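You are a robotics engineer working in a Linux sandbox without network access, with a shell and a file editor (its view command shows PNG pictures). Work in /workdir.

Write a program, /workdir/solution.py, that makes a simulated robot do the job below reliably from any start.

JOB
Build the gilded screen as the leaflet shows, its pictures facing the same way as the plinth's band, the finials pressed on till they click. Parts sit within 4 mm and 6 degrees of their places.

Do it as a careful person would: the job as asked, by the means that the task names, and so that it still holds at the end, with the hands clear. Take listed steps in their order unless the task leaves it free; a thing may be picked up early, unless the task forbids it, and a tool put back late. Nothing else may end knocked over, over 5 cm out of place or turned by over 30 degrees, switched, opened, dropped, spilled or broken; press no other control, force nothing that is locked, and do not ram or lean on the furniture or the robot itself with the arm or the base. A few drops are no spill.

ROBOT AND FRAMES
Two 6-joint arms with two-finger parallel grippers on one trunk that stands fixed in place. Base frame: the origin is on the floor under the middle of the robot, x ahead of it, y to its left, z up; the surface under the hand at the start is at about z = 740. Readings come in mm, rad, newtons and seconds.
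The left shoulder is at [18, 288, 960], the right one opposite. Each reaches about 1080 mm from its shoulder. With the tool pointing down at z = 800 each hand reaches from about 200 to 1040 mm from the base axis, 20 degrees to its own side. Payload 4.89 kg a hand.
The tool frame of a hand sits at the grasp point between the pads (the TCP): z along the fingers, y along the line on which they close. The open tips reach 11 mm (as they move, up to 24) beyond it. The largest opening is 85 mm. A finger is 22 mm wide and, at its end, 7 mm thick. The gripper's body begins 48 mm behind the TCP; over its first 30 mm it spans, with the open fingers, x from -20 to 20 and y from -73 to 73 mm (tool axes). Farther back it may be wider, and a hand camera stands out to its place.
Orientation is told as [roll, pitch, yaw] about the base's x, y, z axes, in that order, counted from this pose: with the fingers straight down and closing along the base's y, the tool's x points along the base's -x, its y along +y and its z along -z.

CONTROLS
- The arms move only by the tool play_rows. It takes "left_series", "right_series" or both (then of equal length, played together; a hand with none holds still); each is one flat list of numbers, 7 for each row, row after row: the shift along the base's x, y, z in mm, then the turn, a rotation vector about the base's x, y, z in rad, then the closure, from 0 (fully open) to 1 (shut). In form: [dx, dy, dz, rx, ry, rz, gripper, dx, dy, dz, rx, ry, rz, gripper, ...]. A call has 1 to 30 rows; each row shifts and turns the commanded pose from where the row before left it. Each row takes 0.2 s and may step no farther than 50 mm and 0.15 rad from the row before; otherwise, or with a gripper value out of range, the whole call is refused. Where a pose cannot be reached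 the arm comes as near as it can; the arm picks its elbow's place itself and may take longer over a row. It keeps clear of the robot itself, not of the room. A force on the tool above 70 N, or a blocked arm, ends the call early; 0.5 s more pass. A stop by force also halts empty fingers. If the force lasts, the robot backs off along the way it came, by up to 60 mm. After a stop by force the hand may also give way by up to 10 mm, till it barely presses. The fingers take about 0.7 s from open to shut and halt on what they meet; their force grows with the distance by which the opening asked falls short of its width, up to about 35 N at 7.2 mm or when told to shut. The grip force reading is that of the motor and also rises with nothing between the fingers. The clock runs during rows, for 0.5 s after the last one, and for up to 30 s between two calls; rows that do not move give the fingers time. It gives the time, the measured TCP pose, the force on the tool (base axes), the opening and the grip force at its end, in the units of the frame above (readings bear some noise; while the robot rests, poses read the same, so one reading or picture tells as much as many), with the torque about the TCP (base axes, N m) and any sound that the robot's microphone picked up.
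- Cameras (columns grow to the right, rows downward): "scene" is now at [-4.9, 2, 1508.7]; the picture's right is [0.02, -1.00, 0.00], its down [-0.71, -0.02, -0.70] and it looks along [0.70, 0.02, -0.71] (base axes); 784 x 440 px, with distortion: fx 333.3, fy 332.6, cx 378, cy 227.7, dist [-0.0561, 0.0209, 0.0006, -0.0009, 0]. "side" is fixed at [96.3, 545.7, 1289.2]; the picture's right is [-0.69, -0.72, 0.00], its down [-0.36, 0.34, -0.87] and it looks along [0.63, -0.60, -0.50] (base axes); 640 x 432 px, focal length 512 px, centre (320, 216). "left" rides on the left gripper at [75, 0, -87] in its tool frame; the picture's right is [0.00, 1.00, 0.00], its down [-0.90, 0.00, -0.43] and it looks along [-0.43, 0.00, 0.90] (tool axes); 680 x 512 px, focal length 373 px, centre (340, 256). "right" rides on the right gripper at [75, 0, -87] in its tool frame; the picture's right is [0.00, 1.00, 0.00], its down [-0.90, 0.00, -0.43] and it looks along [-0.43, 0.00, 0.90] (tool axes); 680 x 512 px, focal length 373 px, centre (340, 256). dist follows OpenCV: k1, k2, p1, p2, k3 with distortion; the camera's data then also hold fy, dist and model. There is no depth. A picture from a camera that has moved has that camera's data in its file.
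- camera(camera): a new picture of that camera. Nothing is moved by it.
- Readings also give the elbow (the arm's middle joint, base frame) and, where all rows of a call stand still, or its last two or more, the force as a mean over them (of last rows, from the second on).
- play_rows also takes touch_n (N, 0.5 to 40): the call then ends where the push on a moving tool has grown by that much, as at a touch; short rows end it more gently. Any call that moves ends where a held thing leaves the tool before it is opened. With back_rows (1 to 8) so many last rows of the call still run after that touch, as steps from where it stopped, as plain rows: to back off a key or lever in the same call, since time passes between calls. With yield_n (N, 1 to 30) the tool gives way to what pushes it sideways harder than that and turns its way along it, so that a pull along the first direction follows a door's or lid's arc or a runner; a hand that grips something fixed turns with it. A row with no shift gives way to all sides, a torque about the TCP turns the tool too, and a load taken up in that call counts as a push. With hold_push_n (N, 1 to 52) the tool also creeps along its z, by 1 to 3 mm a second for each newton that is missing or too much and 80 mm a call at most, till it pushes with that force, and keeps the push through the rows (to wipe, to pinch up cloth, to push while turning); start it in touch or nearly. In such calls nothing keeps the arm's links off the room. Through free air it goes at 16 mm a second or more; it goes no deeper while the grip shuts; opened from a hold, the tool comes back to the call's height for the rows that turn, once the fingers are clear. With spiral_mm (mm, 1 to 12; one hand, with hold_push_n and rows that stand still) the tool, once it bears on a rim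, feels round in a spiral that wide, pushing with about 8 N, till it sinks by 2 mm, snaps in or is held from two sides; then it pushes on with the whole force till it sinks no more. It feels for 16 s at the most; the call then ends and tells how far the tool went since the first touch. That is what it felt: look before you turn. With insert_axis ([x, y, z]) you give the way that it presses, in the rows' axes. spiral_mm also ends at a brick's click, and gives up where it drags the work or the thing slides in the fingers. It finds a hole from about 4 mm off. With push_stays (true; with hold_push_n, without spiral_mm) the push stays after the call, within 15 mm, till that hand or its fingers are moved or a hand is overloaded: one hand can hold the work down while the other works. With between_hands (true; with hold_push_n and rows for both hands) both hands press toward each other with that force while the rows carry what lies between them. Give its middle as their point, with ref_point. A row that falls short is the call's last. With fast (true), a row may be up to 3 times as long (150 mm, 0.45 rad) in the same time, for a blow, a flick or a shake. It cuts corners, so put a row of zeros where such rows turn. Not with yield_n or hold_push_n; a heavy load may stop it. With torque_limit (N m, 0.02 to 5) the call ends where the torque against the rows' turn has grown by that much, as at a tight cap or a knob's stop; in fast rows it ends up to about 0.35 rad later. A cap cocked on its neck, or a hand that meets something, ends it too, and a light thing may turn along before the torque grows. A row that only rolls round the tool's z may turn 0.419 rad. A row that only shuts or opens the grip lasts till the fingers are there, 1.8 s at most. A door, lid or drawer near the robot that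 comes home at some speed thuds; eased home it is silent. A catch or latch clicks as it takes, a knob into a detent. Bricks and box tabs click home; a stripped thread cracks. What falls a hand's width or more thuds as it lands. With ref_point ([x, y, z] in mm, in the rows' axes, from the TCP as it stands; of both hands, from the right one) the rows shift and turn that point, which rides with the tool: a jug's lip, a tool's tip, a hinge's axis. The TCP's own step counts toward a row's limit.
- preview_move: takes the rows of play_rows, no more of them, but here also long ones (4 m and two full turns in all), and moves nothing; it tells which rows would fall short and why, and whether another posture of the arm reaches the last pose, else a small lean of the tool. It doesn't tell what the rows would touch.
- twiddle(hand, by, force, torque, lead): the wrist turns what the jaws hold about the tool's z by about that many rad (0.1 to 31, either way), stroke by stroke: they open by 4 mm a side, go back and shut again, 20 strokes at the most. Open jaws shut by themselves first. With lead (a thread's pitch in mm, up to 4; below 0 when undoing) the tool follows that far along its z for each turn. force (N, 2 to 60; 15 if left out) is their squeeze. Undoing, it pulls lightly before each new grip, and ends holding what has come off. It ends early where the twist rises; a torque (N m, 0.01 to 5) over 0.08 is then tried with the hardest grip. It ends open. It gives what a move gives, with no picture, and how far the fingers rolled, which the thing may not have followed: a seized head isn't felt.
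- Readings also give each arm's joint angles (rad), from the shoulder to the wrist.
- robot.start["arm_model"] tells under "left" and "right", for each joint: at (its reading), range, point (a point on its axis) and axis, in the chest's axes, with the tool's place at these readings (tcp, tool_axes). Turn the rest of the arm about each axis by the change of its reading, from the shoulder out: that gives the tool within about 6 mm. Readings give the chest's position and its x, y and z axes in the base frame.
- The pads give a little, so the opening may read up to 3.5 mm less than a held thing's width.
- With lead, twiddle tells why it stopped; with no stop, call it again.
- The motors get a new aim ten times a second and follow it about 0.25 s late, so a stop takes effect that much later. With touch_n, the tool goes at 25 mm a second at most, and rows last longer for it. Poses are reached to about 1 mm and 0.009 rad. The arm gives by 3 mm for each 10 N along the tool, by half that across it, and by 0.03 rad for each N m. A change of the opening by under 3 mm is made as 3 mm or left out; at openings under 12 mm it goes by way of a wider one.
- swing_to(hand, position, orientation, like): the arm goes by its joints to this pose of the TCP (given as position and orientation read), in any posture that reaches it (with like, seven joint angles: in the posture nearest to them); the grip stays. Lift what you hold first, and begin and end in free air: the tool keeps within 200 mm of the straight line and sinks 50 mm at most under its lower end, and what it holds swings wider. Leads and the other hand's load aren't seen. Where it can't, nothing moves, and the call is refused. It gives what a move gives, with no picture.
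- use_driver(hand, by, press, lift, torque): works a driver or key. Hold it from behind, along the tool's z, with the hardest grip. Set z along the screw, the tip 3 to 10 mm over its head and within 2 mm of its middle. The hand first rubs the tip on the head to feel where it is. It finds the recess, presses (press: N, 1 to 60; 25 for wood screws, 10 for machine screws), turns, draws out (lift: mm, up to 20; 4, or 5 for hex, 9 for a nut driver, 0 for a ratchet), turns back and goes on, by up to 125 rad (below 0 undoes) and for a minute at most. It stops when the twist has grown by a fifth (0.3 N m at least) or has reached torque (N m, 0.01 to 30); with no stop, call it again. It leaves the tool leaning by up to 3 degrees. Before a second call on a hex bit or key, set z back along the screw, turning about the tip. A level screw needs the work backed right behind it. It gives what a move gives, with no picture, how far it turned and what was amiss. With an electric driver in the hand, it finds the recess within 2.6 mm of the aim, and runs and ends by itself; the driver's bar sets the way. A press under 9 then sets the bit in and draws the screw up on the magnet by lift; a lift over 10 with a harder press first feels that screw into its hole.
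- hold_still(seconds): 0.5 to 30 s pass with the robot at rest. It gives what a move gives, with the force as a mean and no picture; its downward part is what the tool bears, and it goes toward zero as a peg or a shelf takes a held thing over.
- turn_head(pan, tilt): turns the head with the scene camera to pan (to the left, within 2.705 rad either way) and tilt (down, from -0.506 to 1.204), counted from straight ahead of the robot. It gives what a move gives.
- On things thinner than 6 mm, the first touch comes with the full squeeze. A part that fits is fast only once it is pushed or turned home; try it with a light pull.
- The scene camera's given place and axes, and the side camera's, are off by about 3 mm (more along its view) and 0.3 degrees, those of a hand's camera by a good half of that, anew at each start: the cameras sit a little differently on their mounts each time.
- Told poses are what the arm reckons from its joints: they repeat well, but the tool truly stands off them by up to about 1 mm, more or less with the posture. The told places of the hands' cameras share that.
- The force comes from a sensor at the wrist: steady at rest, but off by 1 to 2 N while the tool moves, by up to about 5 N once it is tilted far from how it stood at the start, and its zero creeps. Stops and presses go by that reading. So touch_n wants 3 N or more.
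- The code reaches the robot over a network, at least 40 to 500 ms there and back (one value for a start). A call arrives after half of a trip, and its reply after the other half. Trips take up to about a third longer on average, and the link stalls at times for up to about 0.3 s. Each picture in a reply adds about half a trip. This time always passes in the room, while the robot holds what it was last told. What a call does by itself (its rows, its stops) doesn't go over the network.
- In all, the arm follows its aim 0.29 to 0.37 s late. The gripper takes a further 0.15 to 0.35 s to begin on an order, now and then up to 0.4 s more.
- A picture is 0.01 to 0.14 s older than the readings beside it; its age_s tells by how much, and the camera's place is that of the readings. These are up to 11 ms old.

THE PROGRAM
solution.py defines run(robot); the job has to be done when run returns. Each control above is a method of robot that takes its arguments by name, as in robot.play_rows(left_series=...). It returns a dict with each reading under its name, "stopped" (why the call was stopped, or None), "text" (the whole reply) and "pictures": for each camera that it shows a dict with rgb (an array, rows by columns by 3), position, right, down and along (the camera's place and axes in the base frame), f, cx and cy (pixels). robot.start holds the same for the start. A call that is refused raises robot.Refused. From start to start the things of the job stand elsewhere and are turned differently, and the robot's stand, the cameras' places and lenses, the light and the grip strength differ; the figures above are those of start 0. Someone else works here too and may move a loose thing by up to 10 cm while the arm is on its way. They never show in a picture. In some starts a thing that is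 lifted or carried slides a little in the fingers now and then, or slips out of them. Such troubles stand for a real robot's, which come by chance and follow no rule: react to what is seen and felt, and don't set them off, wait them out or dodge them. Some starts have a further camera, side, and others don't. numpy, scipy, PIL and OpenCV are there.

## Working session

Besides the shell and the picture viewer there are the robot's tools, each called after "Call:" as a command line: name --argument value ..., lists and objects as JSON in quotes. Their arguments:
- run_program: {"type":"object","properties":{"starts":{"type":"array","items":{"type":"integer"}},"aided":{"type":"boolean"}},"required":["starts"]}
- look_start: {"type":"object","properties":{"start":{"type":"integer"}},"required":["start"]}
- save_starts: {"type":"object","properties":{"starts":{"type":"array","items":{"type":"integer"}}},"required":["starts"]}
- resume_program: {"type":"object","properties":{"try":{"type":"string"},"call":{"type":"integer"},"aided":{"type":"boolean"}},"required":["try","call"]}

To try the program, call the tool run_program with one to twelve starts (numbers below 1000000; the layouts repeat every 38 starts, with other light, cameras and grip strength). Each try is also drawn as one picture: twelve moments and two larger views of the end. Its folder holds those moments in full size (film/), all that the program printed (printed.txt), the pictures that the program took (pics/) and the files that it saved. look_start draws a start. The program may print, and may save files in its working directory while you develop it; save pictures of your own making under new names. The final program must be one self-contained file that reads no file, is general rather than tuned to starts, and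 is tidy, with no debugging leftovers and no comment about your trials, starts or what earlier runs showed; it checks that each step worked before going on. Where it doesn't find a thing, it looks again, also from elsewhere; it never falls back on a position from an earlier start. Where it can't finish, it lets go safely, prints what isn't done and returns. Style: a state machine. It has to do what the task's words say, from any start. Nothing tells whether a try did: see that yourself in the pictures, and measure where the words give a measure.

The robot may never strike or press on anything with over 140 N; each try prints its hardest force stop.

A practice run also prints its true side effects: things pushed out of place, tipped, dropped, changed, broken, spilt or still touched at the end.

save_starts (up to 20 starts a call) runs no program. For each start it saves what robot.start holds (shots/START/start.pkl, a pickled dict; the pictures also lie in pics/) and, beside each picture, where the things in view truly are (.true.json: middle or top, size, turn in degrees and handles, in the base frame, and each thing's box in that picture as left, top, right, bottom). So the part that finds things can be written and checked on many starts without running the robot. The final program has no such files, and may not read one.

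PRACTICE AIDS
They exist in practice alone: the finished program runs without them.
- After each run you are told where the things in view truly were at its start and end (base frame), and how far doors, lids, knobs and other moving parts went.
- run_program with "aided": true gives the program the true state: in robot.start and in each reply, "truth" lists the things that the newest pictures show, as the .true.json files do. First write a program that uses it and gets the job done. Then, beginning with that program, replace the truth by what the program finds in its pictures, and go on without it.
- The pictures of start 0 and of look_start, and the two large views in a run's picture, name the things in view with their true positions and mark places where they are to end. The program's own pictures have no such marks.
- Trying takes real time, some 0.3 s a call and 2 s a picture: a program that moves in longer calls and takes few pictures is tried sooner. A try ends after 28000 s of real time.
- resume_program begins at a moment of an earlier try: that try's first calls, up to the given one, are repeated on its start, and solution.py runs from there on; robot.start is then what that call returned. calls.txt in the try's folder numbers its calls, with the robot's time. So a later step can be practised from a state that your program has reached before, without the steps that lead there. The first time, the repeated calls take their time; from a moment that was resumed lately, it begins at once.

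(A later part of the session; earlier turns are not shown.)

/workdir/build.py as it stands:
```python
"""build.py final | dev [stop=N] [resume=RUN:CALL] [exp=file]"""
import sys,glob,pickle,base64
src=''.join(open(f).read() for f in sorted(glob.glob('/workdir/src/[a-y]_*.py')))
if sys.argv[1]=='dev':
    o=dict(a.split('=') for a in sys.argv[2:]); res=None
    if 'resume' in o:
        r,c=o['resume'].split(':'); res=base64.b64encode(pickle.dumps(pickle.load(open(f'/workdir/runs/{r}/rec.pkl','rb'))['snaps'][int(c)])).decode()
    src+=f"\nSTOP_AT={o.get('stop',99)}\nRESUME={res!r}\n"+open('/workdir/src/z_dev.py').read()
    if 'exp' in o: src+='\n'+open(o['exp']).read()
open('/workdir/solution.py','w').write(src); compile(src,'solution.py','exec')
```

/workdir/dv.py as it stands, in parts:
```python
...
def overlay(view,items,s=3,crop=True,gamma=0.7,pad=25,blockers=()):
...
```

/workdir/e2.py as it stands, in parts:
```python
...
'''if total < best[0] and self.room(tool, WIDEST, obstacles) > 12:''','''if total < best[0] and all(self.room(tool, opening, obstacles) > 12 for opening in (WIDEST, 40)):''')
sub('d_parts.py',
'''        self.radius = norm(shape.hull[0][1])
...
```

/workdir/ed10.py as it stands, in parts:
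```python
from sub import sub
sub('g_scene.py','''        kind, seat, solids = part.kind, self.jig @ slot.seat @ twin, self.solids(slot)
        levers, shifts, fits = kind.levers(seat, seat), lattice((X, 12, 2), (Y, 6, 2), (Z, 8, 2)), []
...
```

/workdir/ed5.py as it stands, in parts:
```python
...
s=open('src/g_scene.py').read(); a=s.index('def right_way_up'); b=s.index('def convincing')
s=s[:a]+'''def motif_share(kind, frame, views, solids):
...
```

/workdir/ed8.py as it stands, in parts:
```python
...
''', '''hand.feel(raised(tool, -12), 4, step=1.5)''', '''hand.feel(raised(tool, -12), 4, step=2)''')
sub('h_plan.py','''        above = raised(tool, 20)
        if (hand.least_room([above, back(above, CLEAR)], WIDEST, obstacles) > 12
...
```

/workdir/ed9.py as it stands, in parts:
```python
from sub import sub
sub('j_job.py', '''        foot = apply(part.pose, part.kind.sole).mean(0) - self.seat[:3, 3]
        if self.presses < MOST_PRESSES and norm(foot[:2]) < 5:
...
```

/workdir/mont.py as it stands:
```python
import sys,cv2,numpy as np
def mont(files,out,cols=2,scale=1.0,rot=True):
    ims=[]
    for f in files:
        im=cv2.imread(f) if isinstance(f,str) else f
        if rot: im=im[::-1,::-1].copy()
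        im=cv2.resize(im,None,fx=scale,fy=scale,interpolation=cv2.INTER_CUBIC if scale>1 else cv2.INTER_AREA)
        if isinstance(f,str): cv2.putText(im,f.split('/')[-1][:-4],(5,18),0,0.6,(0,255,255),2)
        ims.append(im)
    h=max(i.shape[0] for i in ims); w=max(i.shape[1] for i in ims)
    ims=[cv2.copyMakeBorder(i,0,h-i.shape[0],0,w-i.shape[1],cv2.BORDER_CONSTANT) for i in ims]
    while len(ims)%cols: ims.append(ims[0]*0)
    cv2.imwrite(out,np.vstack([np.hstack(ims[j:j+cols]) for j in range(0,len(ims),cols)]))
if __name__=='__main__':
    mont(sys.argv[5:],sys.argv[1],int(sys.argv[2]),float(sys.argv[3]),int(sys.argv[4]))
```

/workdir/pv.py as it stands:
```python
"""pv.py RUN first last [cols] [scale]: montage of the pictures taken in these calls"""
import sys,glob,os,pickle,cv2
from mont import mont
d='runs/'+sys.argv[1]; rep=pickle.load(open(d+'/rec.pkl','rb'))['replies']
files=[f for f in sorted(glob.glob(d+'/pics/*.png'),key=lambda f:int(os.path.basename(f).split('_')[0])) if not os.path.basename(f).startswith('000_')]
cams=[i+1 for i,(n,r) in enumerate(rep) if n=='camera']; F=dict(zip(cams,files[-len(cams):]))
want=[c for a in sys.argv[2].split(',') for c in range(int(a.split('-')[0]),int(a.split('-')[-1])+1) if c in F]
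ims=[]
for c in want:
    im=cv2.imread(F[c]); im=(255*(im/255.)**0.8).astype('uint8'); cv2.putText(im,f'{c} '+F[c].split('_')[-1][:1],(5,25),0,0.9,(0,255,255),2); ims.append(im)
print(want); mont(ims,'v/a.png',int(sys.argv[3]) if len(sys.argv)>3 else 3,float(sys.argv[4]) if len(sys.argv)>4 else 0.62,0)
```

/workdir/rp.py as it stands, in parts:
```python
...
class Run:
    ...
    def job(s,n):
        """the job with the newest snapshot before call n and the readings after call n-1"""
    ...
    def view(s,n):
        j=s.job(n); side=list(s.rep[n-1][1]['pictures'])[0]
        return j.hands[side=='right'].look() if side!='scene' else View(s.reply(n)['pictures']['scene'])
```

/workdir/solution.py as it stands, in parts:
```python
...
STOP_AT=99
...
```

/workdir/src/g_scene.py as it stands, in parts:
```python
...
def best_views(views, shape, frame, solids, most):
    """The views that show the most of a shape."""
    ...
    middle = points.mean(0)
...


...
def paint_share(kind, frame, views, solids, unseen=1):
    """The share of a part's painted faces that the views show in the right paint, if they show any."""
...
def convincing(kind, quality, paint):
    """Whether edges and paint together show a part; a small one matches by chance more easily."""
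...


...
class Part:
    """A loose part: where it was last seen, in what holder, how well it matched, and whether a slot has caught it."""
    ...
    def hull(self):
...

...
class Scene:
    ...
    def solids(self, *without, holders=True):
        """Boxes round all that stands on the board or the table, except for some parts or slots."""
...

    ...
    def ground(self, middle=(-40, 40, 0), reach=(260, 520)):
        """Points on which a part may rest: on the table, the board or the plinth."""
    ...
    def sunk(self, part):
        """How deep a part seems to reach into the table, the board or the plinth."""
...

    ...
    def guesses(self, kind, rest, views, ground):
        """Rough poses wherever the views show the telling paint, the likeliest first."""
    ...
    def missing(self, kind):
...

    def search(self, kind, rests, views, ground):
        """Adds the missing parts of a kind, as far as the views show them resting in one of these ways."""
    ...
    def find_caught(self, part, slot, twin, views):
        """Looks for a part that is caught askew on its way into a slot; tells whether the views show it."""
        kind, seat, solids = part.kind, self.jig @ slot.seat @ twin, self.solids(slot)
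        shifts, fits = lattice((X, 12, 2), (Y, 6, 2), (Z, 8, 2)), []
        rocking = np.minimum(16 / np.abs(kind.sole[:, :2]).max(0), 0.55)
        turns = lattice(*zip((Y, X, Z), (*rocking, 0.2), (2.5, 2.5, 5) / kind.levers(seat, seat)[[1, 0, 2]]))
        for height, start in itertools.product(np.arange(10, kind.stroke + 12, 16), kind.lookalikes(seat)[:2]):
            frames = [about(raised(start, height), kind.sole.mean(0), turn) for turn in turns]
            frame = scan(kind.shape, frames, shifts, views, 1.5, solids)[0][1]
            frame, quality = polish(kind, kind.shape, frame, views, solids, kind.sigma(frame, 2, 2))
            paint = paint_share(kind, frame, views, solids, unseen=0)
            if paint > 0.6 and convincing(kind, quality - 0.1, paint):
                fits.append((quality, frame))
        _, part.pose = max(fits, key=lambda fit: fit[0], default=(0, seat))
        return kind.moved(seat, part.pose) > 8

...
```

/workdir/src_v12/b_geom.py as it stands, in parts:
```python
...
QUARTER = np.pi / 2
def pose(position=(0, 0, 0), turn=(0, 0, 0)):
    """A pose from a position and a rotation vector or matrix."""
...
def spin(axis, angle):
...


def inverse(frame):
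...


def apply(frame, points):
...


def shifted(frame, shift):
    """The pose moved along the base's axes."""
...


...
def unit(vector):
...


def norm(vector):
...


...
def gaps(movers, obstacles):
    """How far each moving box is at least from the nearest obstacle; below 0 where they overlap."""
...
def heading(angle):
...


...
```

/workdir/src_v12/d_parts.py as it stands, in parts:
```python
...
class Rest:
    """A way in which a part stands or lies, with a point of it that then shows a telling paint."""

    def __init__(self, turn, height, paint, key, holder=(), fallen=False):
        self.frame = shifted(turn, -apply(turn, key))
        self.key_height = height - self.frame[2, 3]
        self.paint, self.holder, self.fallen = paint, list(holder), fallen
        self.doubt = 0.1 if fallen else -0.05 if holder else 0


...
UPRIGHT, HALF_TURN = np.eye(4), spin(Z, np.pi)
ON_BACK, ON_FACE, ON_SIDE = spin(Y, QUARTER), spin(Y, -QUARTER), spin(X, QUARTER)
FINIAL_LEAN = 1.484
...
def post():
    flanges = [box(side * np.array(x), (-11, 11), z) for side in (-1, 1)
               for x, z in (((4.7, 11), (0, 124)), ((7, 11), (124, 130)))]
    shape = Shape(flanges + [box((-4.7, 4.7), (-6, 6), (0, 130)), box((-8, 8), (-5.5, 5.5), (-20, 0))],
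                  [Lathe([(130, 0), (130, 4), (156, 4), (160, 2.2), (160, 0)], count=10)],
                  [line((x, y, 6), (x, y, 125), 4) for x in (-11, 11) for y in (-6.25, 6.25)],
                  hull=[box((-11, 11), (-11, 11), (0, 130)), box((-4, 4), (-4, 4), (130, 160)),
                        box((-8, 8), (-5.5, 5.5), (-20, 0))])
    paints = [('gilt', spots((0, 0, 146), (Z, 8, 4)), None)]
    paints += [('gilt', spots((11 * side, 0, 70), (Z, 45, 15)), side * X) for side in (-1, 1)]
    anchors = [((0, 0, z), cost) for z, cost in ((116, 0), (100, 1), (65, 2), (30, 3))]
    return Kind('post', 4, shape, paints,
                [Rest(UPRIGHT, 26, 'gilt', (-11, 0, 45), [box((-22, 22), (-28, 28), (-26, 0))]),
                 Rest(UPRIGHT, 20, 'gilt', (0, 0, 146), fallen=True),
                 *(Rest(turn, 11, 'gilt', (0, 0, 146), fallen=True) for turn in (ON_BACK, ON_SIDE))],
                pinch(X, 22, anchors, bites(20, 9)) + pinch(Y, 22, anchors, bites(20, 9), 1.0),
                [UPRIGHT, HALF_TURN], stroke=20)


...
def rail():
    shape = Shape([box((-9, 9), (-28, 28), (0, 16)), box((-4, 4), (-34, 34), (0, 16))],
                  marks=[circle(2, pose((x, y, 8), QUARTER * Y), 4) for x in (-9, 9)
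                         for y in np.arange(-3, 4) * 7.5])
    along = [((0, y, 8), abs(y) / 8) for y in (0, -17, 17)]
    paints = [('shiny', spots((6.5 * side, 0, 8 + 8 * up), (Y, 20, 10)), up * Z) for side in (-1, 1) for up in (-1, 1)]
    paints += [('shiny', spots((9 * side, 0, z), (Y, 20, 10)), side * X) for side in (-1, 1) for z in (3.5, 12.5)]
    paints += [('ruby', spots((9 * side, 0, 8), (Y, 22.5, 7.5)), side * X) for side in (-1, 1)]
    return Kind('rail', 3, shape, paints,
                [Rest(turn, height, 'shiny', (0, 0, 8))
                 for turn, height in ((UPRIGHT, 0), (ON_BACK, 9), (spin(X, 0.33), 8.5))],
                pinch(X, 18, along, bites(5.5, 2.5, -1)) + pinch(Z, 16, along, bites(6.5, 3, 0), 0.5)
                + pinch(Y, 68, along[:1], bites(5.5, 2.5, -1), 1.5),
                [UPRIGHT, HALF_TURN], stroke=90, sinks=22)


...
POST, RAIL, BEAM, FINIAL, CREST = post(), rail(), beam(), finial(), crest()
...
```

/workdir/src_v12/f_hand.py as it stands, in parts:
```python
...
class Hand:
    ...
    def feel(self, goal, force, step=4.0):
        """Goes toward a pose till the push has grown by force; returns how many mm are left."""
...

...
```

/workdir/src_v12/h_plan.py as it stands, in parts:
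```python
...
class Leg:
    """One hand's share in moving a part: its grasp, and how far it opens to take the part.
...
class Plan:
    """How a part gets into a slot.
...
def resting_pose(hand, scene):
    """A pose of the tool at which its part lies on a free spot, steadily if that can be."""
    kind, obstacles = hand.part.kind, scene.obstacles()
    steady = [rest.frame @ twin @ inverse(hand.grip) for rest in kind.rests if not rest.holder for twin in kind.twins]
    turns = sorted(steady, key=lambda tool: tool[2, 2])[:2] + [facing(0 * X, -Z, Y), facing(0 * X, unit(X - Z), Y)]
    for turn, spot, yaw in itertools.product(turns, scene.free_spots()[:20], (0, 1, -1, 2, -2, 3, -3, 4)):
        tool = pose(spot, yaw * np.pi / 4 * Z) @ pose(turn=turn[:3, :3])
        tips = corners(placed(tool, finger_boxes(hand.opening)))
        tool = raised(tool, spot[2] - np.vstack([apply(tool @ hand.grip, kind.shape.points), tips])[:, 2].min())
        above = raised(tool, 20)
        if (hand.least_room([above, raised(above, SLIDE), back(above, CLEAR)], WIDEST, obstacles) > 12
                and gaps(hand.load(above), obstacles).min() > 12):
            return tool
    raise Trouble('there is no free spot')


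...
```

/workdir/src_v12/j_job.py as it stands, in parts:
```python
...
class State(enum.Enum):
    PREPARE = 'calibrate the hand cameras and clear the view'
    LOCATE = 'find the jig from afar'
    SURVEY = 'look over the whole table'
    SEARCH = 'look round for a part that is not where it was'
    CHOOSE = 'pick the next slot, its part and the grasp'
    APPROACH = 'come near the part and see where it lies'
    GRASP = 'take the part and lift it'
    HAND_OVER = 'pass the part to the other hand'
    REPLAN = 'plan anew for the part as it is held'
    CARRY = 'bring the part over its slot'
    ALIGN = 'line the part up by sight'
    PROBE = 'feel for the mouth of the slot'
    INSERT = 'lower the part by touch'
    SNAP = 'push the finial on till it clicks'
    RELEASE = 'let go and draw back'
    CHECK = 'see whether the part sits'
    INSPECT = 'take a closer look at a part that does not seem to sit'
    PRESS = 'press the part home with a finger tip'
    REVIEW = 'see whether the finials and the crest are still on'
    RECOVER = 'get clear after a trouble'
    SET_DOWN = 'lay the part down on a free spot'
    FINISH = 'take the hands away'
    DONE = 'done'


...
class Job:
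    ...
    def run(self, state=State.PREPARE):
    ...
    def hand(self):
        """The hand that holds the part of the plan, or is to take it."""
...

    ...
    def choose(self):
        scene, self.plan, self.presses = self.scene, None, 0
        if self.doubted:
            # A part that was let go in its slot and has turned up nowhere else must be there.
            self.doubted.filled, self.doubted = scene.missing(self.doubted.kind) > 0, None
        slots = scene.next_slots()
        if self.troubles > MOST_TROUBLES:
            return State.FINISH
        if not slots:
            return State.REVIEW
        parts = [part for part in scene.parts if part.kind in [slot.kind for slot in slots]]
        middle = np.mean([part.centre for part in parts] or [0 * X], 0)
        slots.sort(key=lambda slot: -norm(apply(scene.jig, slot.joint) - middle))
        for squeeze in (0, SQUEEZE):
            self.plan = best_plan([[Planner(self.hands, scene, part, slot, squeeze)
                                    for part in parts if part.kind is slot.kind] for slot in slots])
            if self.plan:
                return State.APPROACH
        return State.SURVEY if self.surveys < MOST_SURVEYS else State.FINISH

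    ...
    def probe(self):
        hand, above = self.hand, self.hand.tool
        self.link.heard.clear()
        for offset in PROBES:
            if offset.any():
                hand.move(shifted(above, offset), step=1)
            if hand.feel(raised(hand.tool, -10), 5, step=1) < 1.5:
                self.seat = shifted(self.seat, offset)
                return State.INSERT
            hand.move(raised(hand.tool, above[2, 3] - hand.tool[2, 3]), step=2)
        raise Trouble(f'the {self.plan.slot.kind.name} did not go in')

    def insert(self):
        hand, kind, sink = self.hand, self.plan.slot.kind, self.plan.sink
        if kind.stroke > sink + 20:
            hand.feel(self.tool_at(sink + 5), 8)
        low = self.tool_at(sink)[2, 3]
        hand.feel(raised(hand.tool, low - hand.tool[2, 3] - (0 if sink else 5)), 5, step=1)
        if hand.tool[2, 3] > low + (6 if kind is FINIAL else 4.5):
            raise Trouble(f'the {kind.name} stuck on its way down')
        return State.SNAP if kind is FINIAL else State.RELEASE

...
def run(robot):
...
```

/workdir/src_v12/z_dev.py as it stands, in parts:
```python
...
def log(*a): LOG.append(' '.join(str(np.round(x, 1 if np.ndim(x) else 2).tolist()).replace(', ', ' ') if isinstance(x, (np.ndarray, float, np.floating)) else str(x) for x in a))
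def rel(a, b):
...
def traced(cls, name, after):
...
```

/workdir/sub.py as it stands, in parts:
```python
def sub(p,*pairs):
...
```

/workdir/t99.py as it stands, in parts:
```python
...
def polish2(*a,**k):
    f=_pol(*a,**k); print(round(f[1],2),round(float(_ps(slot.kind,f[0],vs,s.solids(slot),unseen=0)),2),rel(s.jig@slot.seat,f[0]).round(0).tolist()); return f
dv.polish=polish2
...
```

View /workdir/v/a.png

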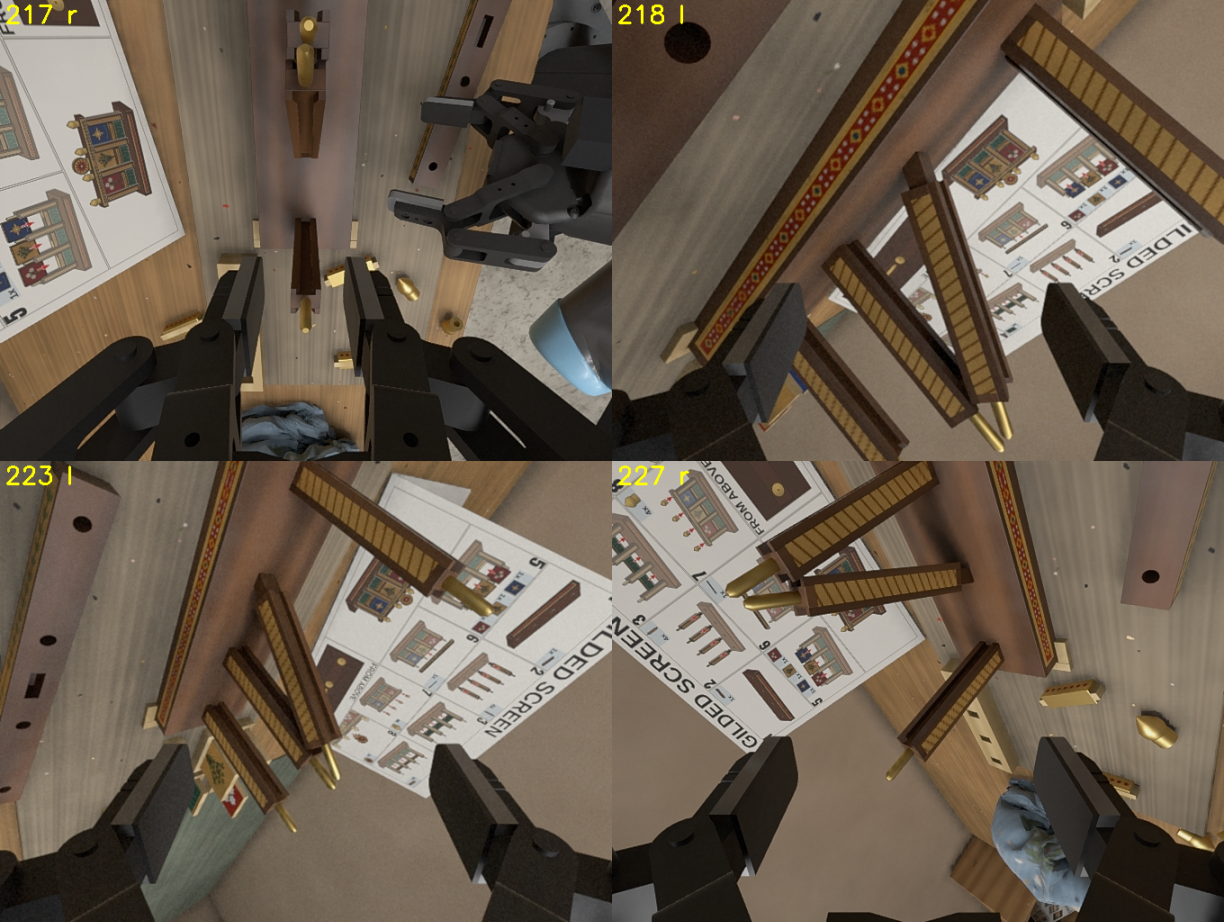

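```bash
cd /workdir; sed -i 's/_ps(slot/paint_share(slot/' t99.py; OMP_NUM_THREADS=1 python t99.py; cat v/o1.txt
```

```text
0.69 0.5 [4.0, -1.0, -0.0, -14.0, -52.0, -7.0]
0.71 0.5 [2.0, 1.0, 1.0, 7.0, -52.0, 4.0]
0.4 0.09 [-12.0, -5.0, 17.0, -11.0, -36.0, -8.0]
0.52 0.0 [23.0, -2.0, 23.0, -1.0, -60.0, -2.0]
0.28 0.02 [-0.0, -6.0, 35.0, -11.0, -36.0, -2.0]
0.31 0.0 [20.0, -2.0, 61.0, 4.0, -79.0, 5.0]
0.54 0.29 [8.0, 1.0, 74.0, -2.0, 13.0, 8.0]
0.65 0.0 [19.0, 0.0, 72.0, -2.0, -75.0, 3.0]
0.53 0.0 [11.0, -4.0, 67.0, -1.0, 15.0, 13.0]
0.69 1.0 [19.0, 3.0, 92.0, 1.0, -78.0, 4.0]
0.52 0.59 [8.0, -0.0, 86.0, -1.0, 8.0, 1.0]
0.56 0.95 [19.0, 3.0, 95.0, 8.0, -94.0, 7.0]
True
033_start185 post 41.0 [133, 136] False [-0.  0.  0. -0. -0. -0.] 54 s
033_start185 post 41.0 [223, 227] True [ 0.7 -7.  14.8 27.2  0.9 -0.3] 64 s
033_start186 finial -123.0 [809, 811] False [0. 0. 0. 0. 0. 0.] 3 s
033_start187 post 123.0 [173, 176] False [ 0.  0.  0. -0.  0. -0.] 66 s
033_start196 finial -123.0 [500, 502] False [-0.  0.  0.  0. -0.  0.] 4 s
```

View /workdir/v/a.png

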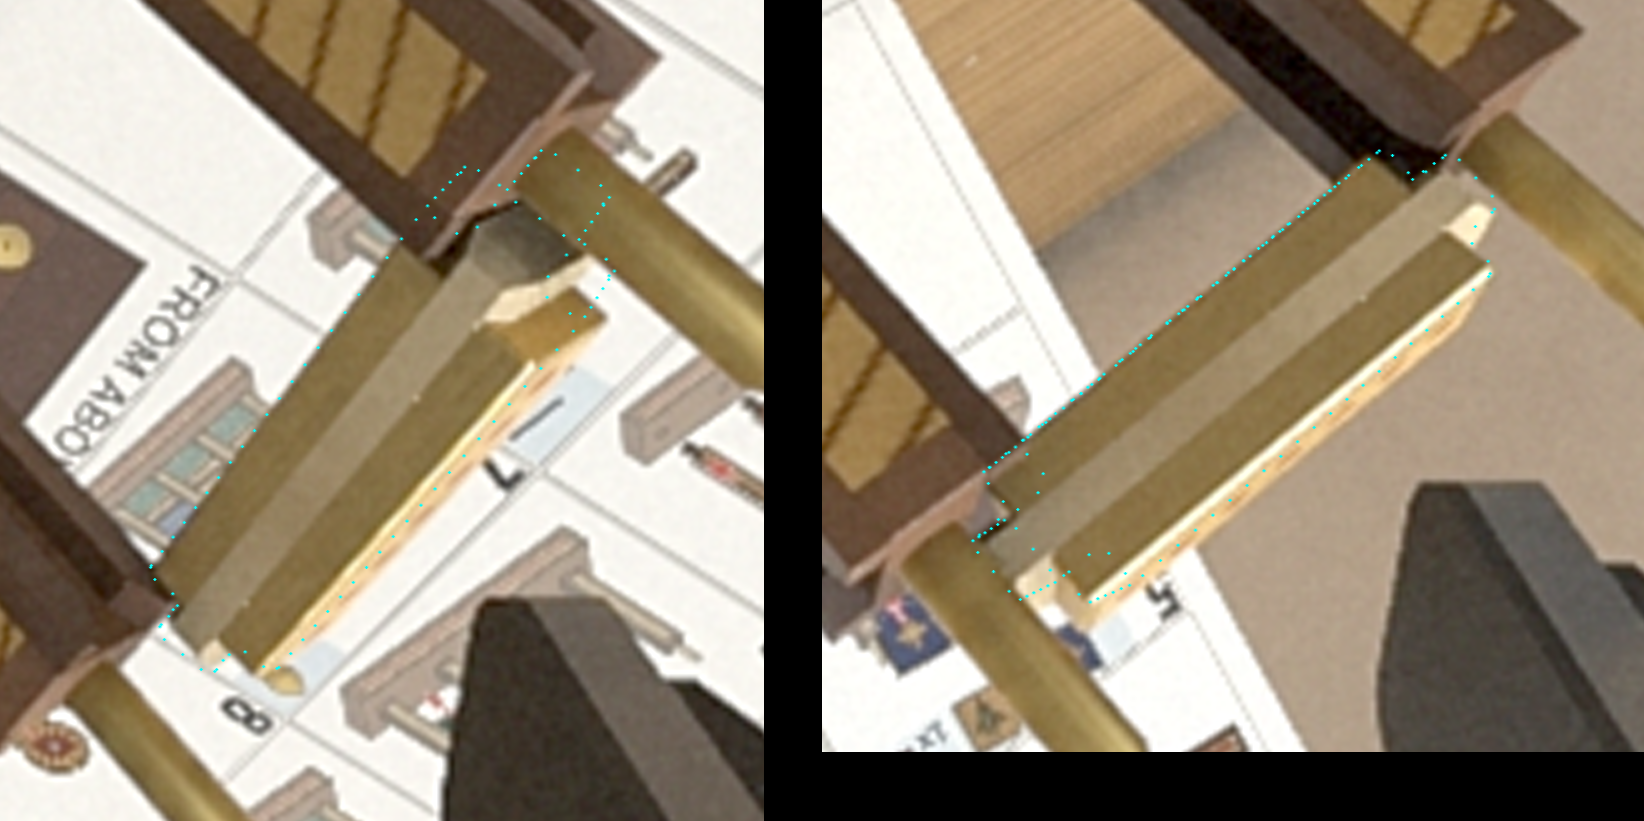

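```bash
cd /workdir; cat > ed11.py <<'E'
from sub import sub
sub('g_scene.py','''            if paint > 0.6 and convincing(kind, quality - 0.1, paint):
                fits.append((quality, frame))''','''            if paint > 0.7 and convincing(kind, quality - 0.1, paint):
                fits.append((quality + 0.5 * paint, frame))''')
sub('d_parts.py','''                 *(Rest(turn, 11, 'gilt', (0, 0, 146), fallen=True) for turn in (ON_BACK, ON_SIDE))],''',
'''                 *(Rest(spin(axis, QUARTER + slant), height, 'gilt', (0, 0, 146), fallen=True)
                   for axis in (X, Y) for slant, height in ((0, 11), (0.17, 33), (-0.17, 8), (-0.17, -20)))],''',
'''ON_BACK, ON_FACE, ON_SIDE = spin(Y, QUARTER), spin(Y, -QUARTER), spin(X, QUARTER)''','''ON_BACK, ON_FACE = spin(Y, QUARTER), spin(Y, -QUARTER)''')
E
PYTHONPATH=. python ed11.py; grep -n "ON_SIDE" src/*.py; grep -n "SEARCH call 163" -A40 runs/033_start189/log.txt | grep -v "#.* rows" | cut -c1-170 | head -40; python pv.py 033_start189 163-183 2 0.9
```

```text
265:SEARCH call 163 t 422.9 real 781
270-   #168 camera {'camera': 'left'}
274-   #172 camera {'camera': 'left'}
277-   #175 camera {'camera': 'left'}
282-   #180 camera {'camera': 'left'}
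286-  paint 0.95
287-  follow beam True q 0.72 [-2.9 -0.4 2.3 -0.0 -0.0 -0.6]
288-  paint 0.84
289-  paint 0.91
290-  follow rail True q 0.57 [4.8 -6.0 4.2 -0.3 -76.0 -0.2]
291-  paint 0.84
292-  paint 0.59
293-  paint 0.84
294-  follow rail True q 0.46 [-1.7 -5.0 -0.9 -1.8 4.3 -0.5]
295-  paint 0.87
296-  paint 0.56
297-  paint 0.88
298-  follow rail True q 0.57 [6.9 -1.5 5.6 -0.0 -13.7 0.2]
299-  paint 0.93
300-  paint 0.99
301-  paint 0.71
302-  paint 0.91
303-  paint 0.95
304-  paint 0.83
305-  paint 0.7
[168, 172, 175, 180]
```

View /workdir/v/a.png

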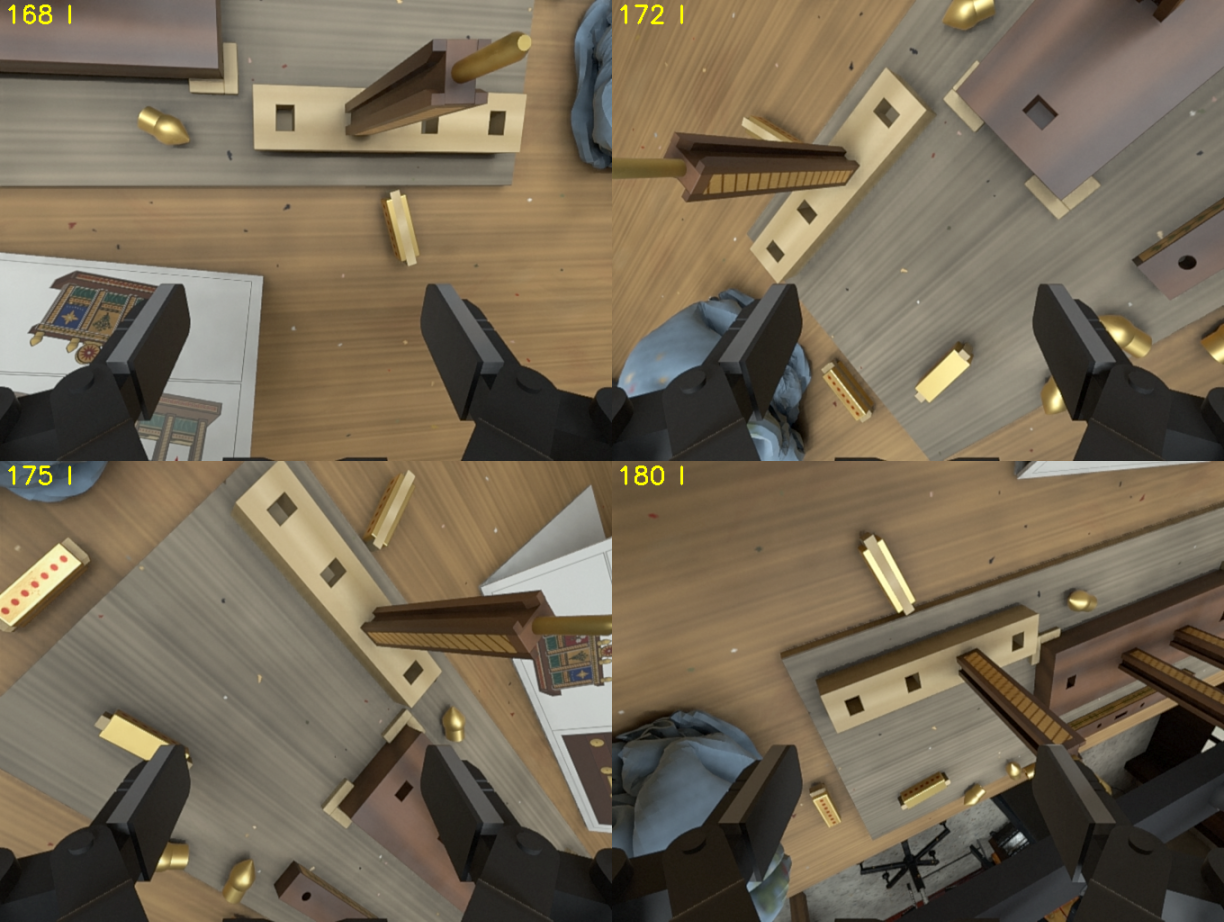

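```bash
cd /workdir; sed -i 's/(-0.17, 8), (-0.17, -20)/(-0.17, 11), (-0.17, -19)/' src/d_parts.py; grep -n "SEARCH call 78" -A60 runs/033_start189/log.txt | grep "camera\|search\|call\|plan" | cut -c1-170 | head -20; cat > t100.py <<'E'
from rp import *
import re,sys
def go(name,call):
    r=Run(name); L=open(r.dir+'/log.txt').read()
    seg=re.search(r'(SEARCH|SURVEY) call %d .*?\n[A-Z]+ call'%call,L,re.S)[0]
    cams=[int(c) for c in re.findall(r"#(\d+) camera \{'camera': '(?:left|right)",seg)]
    nxt=min(k for k in r.R['snaps'] if k>=cams[-1])
    j=r.job(nxt+1); s=j.scene; vs=[r.view(c) for c in cams]
    s.parts=[p for p in s.parts if not(p.kind is POST and not p.holder)]
    print(name,call,cams,'missing',s.missing(POST),[x.filled for x in s.steps[0]])
    t=time.time(); s.search(POST,POST.rests,vs,s.ground())
    for p in s.parts:
        if p.kind is POST: print('   ',apply(inverse(s.jig),p.centre).round(),round(p.quality,2),'slant',np.degrees(np.arcsin(p.pose[2,2])).round(1))
    print(round(time.time()-t),'s',flush=True)
    ps=[p for p in s.parts if p.kind is POST and not p.holder]
    if ps: mont([overlay(v,[(POST.shape,ps[0].pose)],s=2,pad=30) for v in best_views(vs,POST.shape,ps[0].pose,[],3)],f'v/{name}_{call}.png',3,1,0)
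a=sys.argv[1:]
for n,c in zip(a[::2],a[1::2]): go(n,int(c))
E
(OMP_NUM_THREADS=1 python t100.py 033_start185 137 033_start187 177 033_start187 188 > v/o1.txt 2>&1 &); OMP_NUM_THREADS=1 python t100.py 033_start189 78 033_start189 183; sleep 30; cat v/o1.txt
```

```text
113:SEARCH call 78 t 202.7 real 501
116-   #81 camera {'camera': 'right'}
119-   #84 camera {'camera': 'right'}
121-   #86 camera {'camera': 'right'}
123-   #88 camera {'camera': 'right'}
139-  search post False [([81.0, 248.0, 62.0], 0.52), ([80.0, 358.0, 63.0], 0.49), ([81.0, 303.0, 63.0], 0.54)] 4s
140-  search green panel False [([41.0, -345.0, -6.0], 0.73), ([-14.0, -345.0, -6.0], 0.63)] 0s
141-  search post False [([81.0, 248.0, 62.0], 0.52), ([80.0, 358.0, 63.0], 0.49), ([81.0, 303.0, 63.0], 0.54)] 3s
142-  search green panel False [([41.0, -345.0, -6.0], 0.73), ([-14.0, -345.0, -6.0], 0.63)] 0s
143-CHOOSE call 89 t 233.5 real 546
144-  plan post -41.0 cost 1.86 sink 0 from [80.4 358.0 62.5] [('left', 22, 44, [0.0, 0.0, 130.9], [0.0, 0.0, -1.0])]
145-APPROACH call 89 t 233.5 real 547
148-   #92 camera {'camera': 'left'}
155-   #97 camera {'camera': 'left'}
158-GRASP call 97 t 260.6 real 568
163-CARRY call 101 t 270.8 real 579
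167-ALIGN call 104 t 284.4 real 600
168-   #105 camera {'camera': 'left'}
169-   #106 camera {'camera': 'right'}
033_start189 78 [81, 84, 86, 88] missing 1 [False, False, False, False]
    [ 81. 248.  62.] 0.52 slant 90.0
    [ 80. 358.  63.] 0.49 slant 90.0
    [ 81. 303.  63.] 0.54 slant 90.0
34 s
033_start189 183 [185, 187, 189, 191, 193, 195, 197, 199, 202, 204, 206, 208, 211, 213, 215, 217, 220, 222] missing 0 [True, True, True, False]
    [ 81. 251.  60.] 0.56 slant 90.0
84 s
033_start185 137 [139, 142, 145, 147] missing 1 [True, True, False, False]
    [ 79. 196.  63.] 0.72 slant 90.0
    [124. -42. -18.] 0.58 slant -0.1
29 s
033_start187 177 [179, 181, 184, 186] missing 1 [True, True, True, False]
28 s
033_start187 188 [190, 192, 194, 196, 198, 200, 203, 205, 207, 210, 212, 214, 216, 218, 220, 223, 225, 227] missing 1 [True, True, True, False]
    [-35. 248. -20.] 0.67 slant 0.0
84 s
```

```bash
cd /workdir; python pv.py 033_start189 75-88 3 0.7
```

```text
[75, 77, 81, 84, 86, 88]
```

View /workdir/v/a.png

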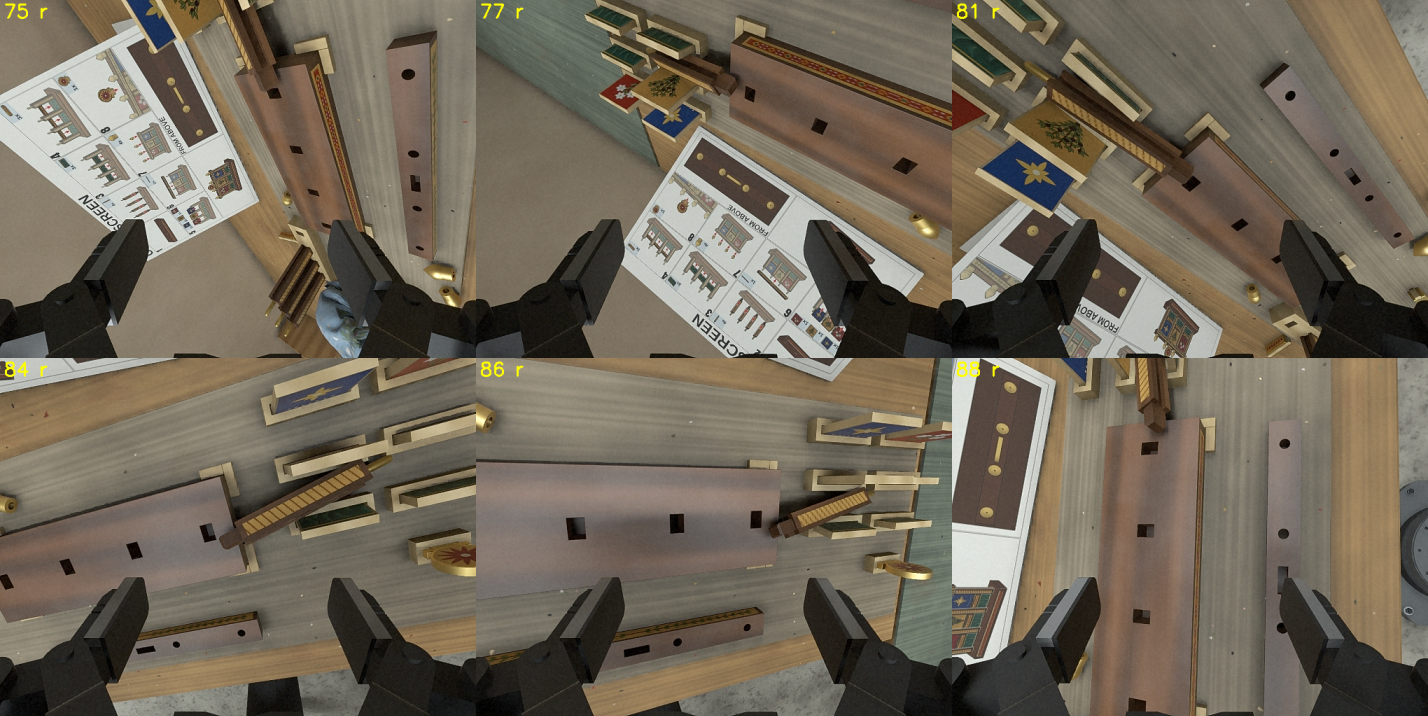

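```bash
cd /workdir; cat > t101.py <<'E'
from rp import *
import dv
r=Run('033_start189'); cams=[81,84,86,88]
j=r.job(90); s=j.scene; vs=[r.view(c) for c in cams]
_fr=dv.fit_resting
def fr(part,*a,**k):
    f=_fr(part,*a,**k); c=apply(inverse(s.jig)@f[0],POST.centre)
    if c[1]<-150:
        p=Part(POST,f[0]); print('    fit',c.round(),round(f[1],2),'paint',round(float(paint_share(POST,f[0],a[0],a[1])),2),'sunk',round(s.sunk(p),1),'gap',gaps(p.hull[:1],s.solids()).min().round(1),'slant',np.degrees(np.arcsin(f[0][2,:3])).round())
    return f
dv.fit_resting=fr
g=s.ground((0,-123,0),(170,170))
for axis in (X,Y,unit(X+Y),unit(X-Y)):
  for sl,h in ((0,11),(0.09,26),(0.17,33),(0.17,38)):
    rest=Rest(spin(axis,QUARTER+sl),h,'gilt',(0,0,146),fallen=True)
    gs=s.guesses(POST,rest,vs,g)
    print(axis.round(1),sl,h,[apply(inverse(s.jig)@f,POST.centre).round().tolist() for f in gs][:3])
    n=len(s.parts); s.search(POST,[rest],vs,g); print('  found',len(s.parts)-n); s.parts=s.parts[:n]
E
OMP_NUM_THREADS=1 python t101.py
```

```text
[1. 0. 0.] 0 11 [[4.0, -215.0, -19.0], [8.0, -214.0, -19.0], [29.0, -281.0, -19.0]]
    fit [   4. -216.  -19.] 0.38 paint 0.61 sunk 14.8 gap -6.7 slant [-0. 90. -0.]
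    fit [   8. -214.  -19.] 0.37 paint 0.65 sunk 14.4 gap -2.8 slant [ 0. 90.  0.]
  found 0
[1. 0. 0.] 0.09 26 [[7.0, -215.0, -10.0], [11.0, -214.0, -10.0], [43.0, -345.0, -10.0]]
    fit [   5. -217.  -10.] 0.47 paint 0.64 sunk 7.8 gap -6.4 slant [-13.  76.  -7.]
    fit [  15. -214.  -13.] 0.38 paint 0.59 sunk 14.2 gap -4.3 slant [ 0. 90. -0.]
  found 0
[1. 0. 0.] 0.17 33 [[6.0, -216.0, -8.0], [29.0, -296.0, -8.0], [13.0, -215.0, -8.0]]
    fit [   6. -216.   -8.] 0.34 paint 0.28 sunk 13.5 gap -5.2 slant [ 0. 90. -0.]
    fit [  16. -214.  -14.] 0.37 paint 0.59 sunk 14.8 gap -5.0 slant [ 0. 90. -0.]
  found 0
[1. 0. 0.] 0.17 38 [[9.0, -216.0, -3.0], [13.0, -215.0, -3.0], [35.0, -343.0, -3.0]]
    fit [   9. -216.   -3.] 0.37 paint 0.07 sunk 8.8 gap -1.1 slant [-0. 90. -0.]
    fit [  15. -215.   -8.] 0.38 paint 0.36 sunk 13.3 gap -4.5 slant [ 0. 90. -0.]
  found 0
[0. 1. 0.] 0 11 [[2.0, -201.0, -19.0], [10.0, -214.0, -19.0], [3.0, -200.0, -19.0]]
    fit [   7. -219.  -17.] 0.46 paint 0.81 sunk 14.8 gap -6.5 slant [-82.  -7.  -3.]
    fit [   6. -216.  -18.] 0.39 paint 0.75 sunk 14.3 gap -5.0 slant [-90.  -0.  -0.]
    fit [  33. -268.  -22.] 0.34 paint 0.16 sunk 3.3 gap -18.6 slant [-90.  -0.  -0.]
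    fit [  27. -271.  -21.] 0.34 paint 0.25 sunk 1.6 gap -14.7 slant [-90.  -0.  -0.]
  found 0
[0. 1. 0.] 0.09 26 [[11.0, -214.0, -10.0], [6.0, -215.0, -10.0], [3.0, -200.0, -10.0]]
    fit [   8. -216.  -11.] 0.39 paint 0.53 sunk 14.9 gap -6.4 slant [-90.  -0.  -0.]
    fit [   9. -215.   -8.] 0.41 paint 0.56 sunk 14.4 gap -5.0 slant [-90.  -0.  -0.]
    fit [  14. -237.  -10.] 0.42 paint 0.53 sunk 5.6 gap -7.5 slant [-90.   0.  -0.]
    fit [  12. -236.  -11.] 0.38 paint 0.5 sunk 5.4 gap -8.0 slant [-90.  -0.  -0.]
    fit [  14. -273.  -11.] 0.32 paint 0.36 sunk -7.9 gap -1.4 slant [-90.   0.  -0.]
  found 0
[0. 1. 0.] 0.17 33 [[6.0, -216.0, -8.0], [7.0, -215.0, -8.0], [3.0, -198.0, -8.0]]
    fit [   8. -217.   -6.] 0.55 paint 0.89 sunk 1.7 gap -4.2 slant [-76.  -8. -11.]
    fit [   8. -217.   -6.] 0.56 paint 0.89 sunk 1.5 gap -4.0 slant [-76.  -8. -11.]
    fit [  13. -236.  -10.] 0.38 paint 0.53 sunk 5.5 gap -7.4 slant [-90.  -0.  -0.]
    fit [  14. -236.   -9.] 0.41 paint 0.56 sunk 6.7 gap -6.7 slant [-90.   0.  -0.]
    fit [  26. -295.   -5.] 0.36 paint 0.31 sunk -14.3 gap -7.3 slant [-90.   0.  -0.]
  found 0
[0. 1. 0.] 0.17 38 [[10.0, -215.0, -3.0], [6.0, -216.0, -3.0], [6.0, -201.0, -3.0]]
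    fit [   8. -217.   -5.] 0.52 paint 0.89 sunk 0.5 gap -4.0 slant [-75.  -8. -12.]
    fit [   6. -218.   -3.] 0.69 paint 0.97 sunk -0.8 gap -2.7 slant [-66. -22. -11.]
    fit [   6. -208.   -4.] 0.47 paint 0.87 sunk 3.6 gap -4.8 slant [-76.  -8. -12.]
    fit [   5. -204.   -4.] 0.5 paint 0.83 sunk 5.2 gap -6.2 slant [-76.  -8. -11.]
    fit [  13. -236.  -10.] 0.38 paint 0.53 sunk 5.6 gap -7.4 slant [-90.  -0.  -0.]
    fit [  16. -239.   -4.] 0.41 paint 0.57 sunk 4.0 gap -1.7 slant [-90.  -0.  -0.]
    fit [  11. -271.   -2.] 0.32 paint 0.25 sunk -16.8 gap 0.3 slant [-90.   0.  -0.]
  found 1
[0.7 0.7 0. ] 0 11 [[7.0, -214.0, -19.0], [11.0, -214.0, -19.0], [11.0, -189.0, -19.0]]
    fit [  11. -215.  -19.] 0.38 paint 0.69 sunk 14.5 gap -6.3 slant [-46.  44.  -2.]
  found 0
[0.7 0.7 0. ] 0.09 26 [[9.0, -214.0, -10.0], [13.0, -214.0, -10.0], [10.0, -199.0, -10.0]]
    fit [   6. -218.   -4.] 0.45 paint 0.47 sunk 1.3 gap -5.0 slant [-41.  47. -10.]
    fit [   7. -218.   -3.] 0.4 paint 0.36 sunk 4.4 gap -2.8 slant [-42.  47.  -6.]
  found 0
[0.7 0.7 0. ] 0.17 33 [[9.0, -215.0, -8.0], [7.0, -200.0, -8.0], [14.0, -214.0, -8.0]]
    fit [   6. -218.   -4.] 0.45 paint 0.47 sunk 1.3 gap -5.0 slant [-41.  47. -10.]
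    fit [  10. -216.   -9.] 0.35 paint 0.31 sunk 7.7 gap -2.1 slant [-43.  46.  -8.]
    fit [   4. -273.   -2.] 0.34 paint 0.49 sunk -2.9 gap -11.6 slant [-47.  41.  -9.]
  found 0
[0.7 0.7 0. ] 0.17 38 [[9.0, -215.0, -3.0], [14.0, -214.0, -3.0], [15.0, -269.0, -3.0]]
    fit [   7. -218.   -2.] 0.45 paint 0.39 sunk -0.1 gap -5.9 slant [-48.  40. -12.]
    fit [   6. -218.   -4.] 0.45 paint 0.47 sunk 1.2 gap -5.0 slant [-41.  47. -10.]
    fit [   9. -239.   -5.] 0.35 paint 0.61 sunk 2.8 gap -7.6 slant [-44.  45.  -8.]
  found 0
[ 0.7 -0.7  0. ] 0 11 [[-2.0, -216.0, -19.0], [-3.0, -218.0, -19.0], [-11.0, -179.0, -19.0]]
  found 0
[ 0.7 -0.7  0. ] 0.09 26 [[-0.0, -215.0, -10.0], [2.0, -216.0, -10.0], [-9.0, -269.0, -10.0]]
    fit [   2. -217.   -9.] 0.33 paint 0.86 sunk 11.2 gap -6.7 slant [45. 45. -5.]
  found 0
[ 0.7 -0.7  0. ] 0.17 33 [[3.0, -216.0, -8.0], [6.0, -216.0, -8.0], [-6.0, -281.0, -8.0]]
    fit [   6. -218.   -2.] 0.67 paint 0.97 sunk -0.9 gap -2.4 slant [ 63.  24. -11.]
    fit [   6. -218.   -3.] 0.75 paint 0.97 sunk -0.9 gap -2.7 slant [ 64.  23. -11.]
  found 1
[ 0.7 -0.7  0. ] 0.17 38 [[3.0, -216.0, -3.0], [6.0, -216.0, -3.0], [-9.0, -269.0, -3.0]]
    fit [   6. -218.   -3.] 0.75 paint 0.97 sunk -0.9 gap -2.7 slant [ 64.  23. -11.]
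    fit [   6. -218.   -2.] 0.56 paint 0.97 sunk -1.2 gap -2.6 slant [ 62.  25. -11.]
  found 1
```

```bash
cd /workdir; cat x6.py; cat > ed12.py <<'E'
from sub import sub
sub('d_parts.py','''                 *(Rest(spin(axis, QUARTER + slant), height, 'gilt', (0, 0, 146), fallen=True)
                   for axis in (X, Y) for slant, height in ((0, 11), (0.17, 33), (-0.17, 11), (-0.17, -19)))],''',
'''                 *(Rest(spin(axis, QUARTER), 11, 'gilt', (0, 0, 146), fallen=True) for axis in (Y, X)),
                 *(Rest(spin(heading(roll), QUARTER + slant), height, 'gilt', (0, 0, 146), fallen=True, propped=True)
                   for roll in np.arange(4) * np.pi / 4 for slant, height in ((0.17, 36), (-0.17, 12), (-0.17, -18)))],''',
'''    """A way in which a part stands or lies, with a point of it that then shows a telling paint."""

    def __init__(self, turn, height, paint, key, holder=(), fallen=False):''',
'''    """A way in which a part stands or lies, with a point of it that then shows a telling paint.

    A propped part has one end up on something else.
    """

    def __init__(self, turn, height, paint, key, holder=(), fallen=False, propped=False):''',
'''        self.doubt = 0.1 if fallen''','''        self.steady = not holder and not propped
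        self.doubt = 0.1 if fallen''',
'''                [Rest(turn, height, 'shiny', (0, 0, 8))
                 for turn, height in ((UPRIGHT, 0), (ON_BACK, 9), (spin(X, 0.33), 8.5))],''',
'''                [Rest(UPRIGHT, 0, 'shiny', (0, 0, 8)), Rest(ON_BACK, 9, 'shiny', (0, 0, 8)),
                 Rest(spin(X, 0.33), 8.5, 'shiny', (0, 0, 8), propped=True)],''')
sub('h_plan.py','for rest in kind.rests if not rest.holder for twin','for rest in kind.rests if rest.steady for twin')
sub('j_job.py','''    INSERT = 'lower''','''    STIR = 'work the beam round till a leaning post finds its hole'
    INSERT = 'lower''',
'''                return State.INSERT
''','''                return State.STIR if self.troubles and self.plan.slot.kind is BEAM else State.INSERT
''',
'''    def insert(self):''','''    def stir(self):
        middle = self.hand.tool
        for offset in [3 * heading(turn) for turn in np.arange(9) * np.pi / 4] + [0 * X]:
            self.hand.feel(shifted(middle, offset), 5, step=1)
        return State.INSERT

    def insert(self):''',
'''        middle = np.mean([part.centre for part in parts] or [0 * X], 0)
''','''        parts = [part for part in parts if part.caught] or parts
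        middle = np.mean([part.centre for part in parts] or [0 * X], 0)
''')
E
PYTHONPATH=. python ed12.py; awk 'length>120' src/[a-y]*.py; for r in 185 192 189; do grep -n "CHOOSE call\|INSPECT call\|plan " runs/033_start$r/log.txt | grep -B2 INSPECT | cut -c1-150; done
```

```text
def experiment(job):
    global STOP_AT
    s = job.scene; slot = [x for x in s.steps[1] if x.seat[1, 3] > 50][0]
    for h in job.hands: h.asked = h.opening
    job.plan = Plan(0, Part(GREEN, s.jig @ slot.seat), slot, [Leg(job.hands[0], GREEN.grasps[0], 30)], UPRIGHT, 34)
    job.hands[0].grip = inverse(GREEN.grasps[0].tool)
    s.parts = [p for p in s.parts if not (p.kind is GREEN and norm(apply(inverse(s.jig), p.centre)[:2] - (-14.7, -344.6)) < 10)]
    slot.filled = True; job.seat = s.jig @ slot.seat; STOP_AT = 5
    try: job.run(State.CHECK)
    except Stop: pass
155:CHOOSE call 104 t 256.5 real 586
156:  plan post 41.0 cost 1.86 sink 0 from [80.5 248.8 62.3] [('left', 22, 44, [0.0, 0.0, 130.9], [0.0, 0.0, -1.0])]
195:INSPECT call 128 t 312.6 real 647
--
288:CHOOSE call 178 t 465.1 real 854
289:  plan post 41.0 cost 6.62 sink 0 from [122.4 -43.5 -18.0] [('left', 22, 44, [0.0, 14.9, 65.0], [0.0, -1.0, 0.0]), ('right', 22, 40, [0.0, 0.0, 13
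346:INSPECT call 218 t 581.3 real 1037
573:CHOOSE call 338 t 894.4 real 1730
574:  plan rail 82.0 cost 3.1 sink 16 from [-86.1 241.8 -23.5] [('left', 18, 40, [0.0, 0.0, 29.6], [0.0, 0.0, -1.0])]
613:INSPECT call 359 t 957.7 real 1807
--
1048:CHOOSE call 581 t 1544.4 real 2703
1049:  plan finial -123.0 cost 3.59 sink 0 from [-125.9 130.2 -19.4] [('left', 20.8, 42.8, [-17.0, 0.0, 20.5], [1.0, -0.0, 0.0])]
1102:INSPECT call 604 t 1612.0 real 2798
61:CHOOSE call 46 t 90.8 real 373
62:  plan post -123.0 cost 1.86 sink 0 from [79.6 193.3 61.9] [('left', 22, 44, [0.0, 0.0, 130.9], [0.0, 0.0, -1.0])]
100:INSPECT call 69 t 172.5 real 469
```

```bash
cd /workdir; cat > x8t.py <<'E'
def experiment(job):
    global STOP_AT
    s = job.scene; step, y, src, stop = PARAMS
    slot = [x for x in s.steps[step] if abs(x.seat[1, 3] - y) < 1][0]; kind = slot.kind
    for h in job.hands: h.asked = h.opening
    job.plan = Plan(0, Part(kind, s.jig @ slot.seat), slot, [Leg(job.hands[0], kind.grasps[0], 30)], UPRIGHT, 0)
    job.hands[0].grip = inverse(kind.grasps[0].tool)
    s.parts = [p for p in s.parts if not (p.kind is kind and norm(apply(inverse(s.jig), p.centre)[:2] - src) < 10)]
    slot.filled = True; job.seat = s.jig @ slot.seat; STOP_AT = stop; job.troubles = 1
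    try: job.run(State.INSPECT)
    except Stop: pass
traced(Scene, 'find_caught', lambda s, a, r, b, t: log('  caught', r, rel(s.jig @ a[1].seat @ a[2], a[0].pose), '%.0fs' % t))
E
(echo "PARAMS = (0, 41, (122.4, -43.5), 5)"; cat x8t.py) > x8.py; python build.py dev stop=0 resume=033_start185:178 exp=x8.py
```

```text
(no output)
```

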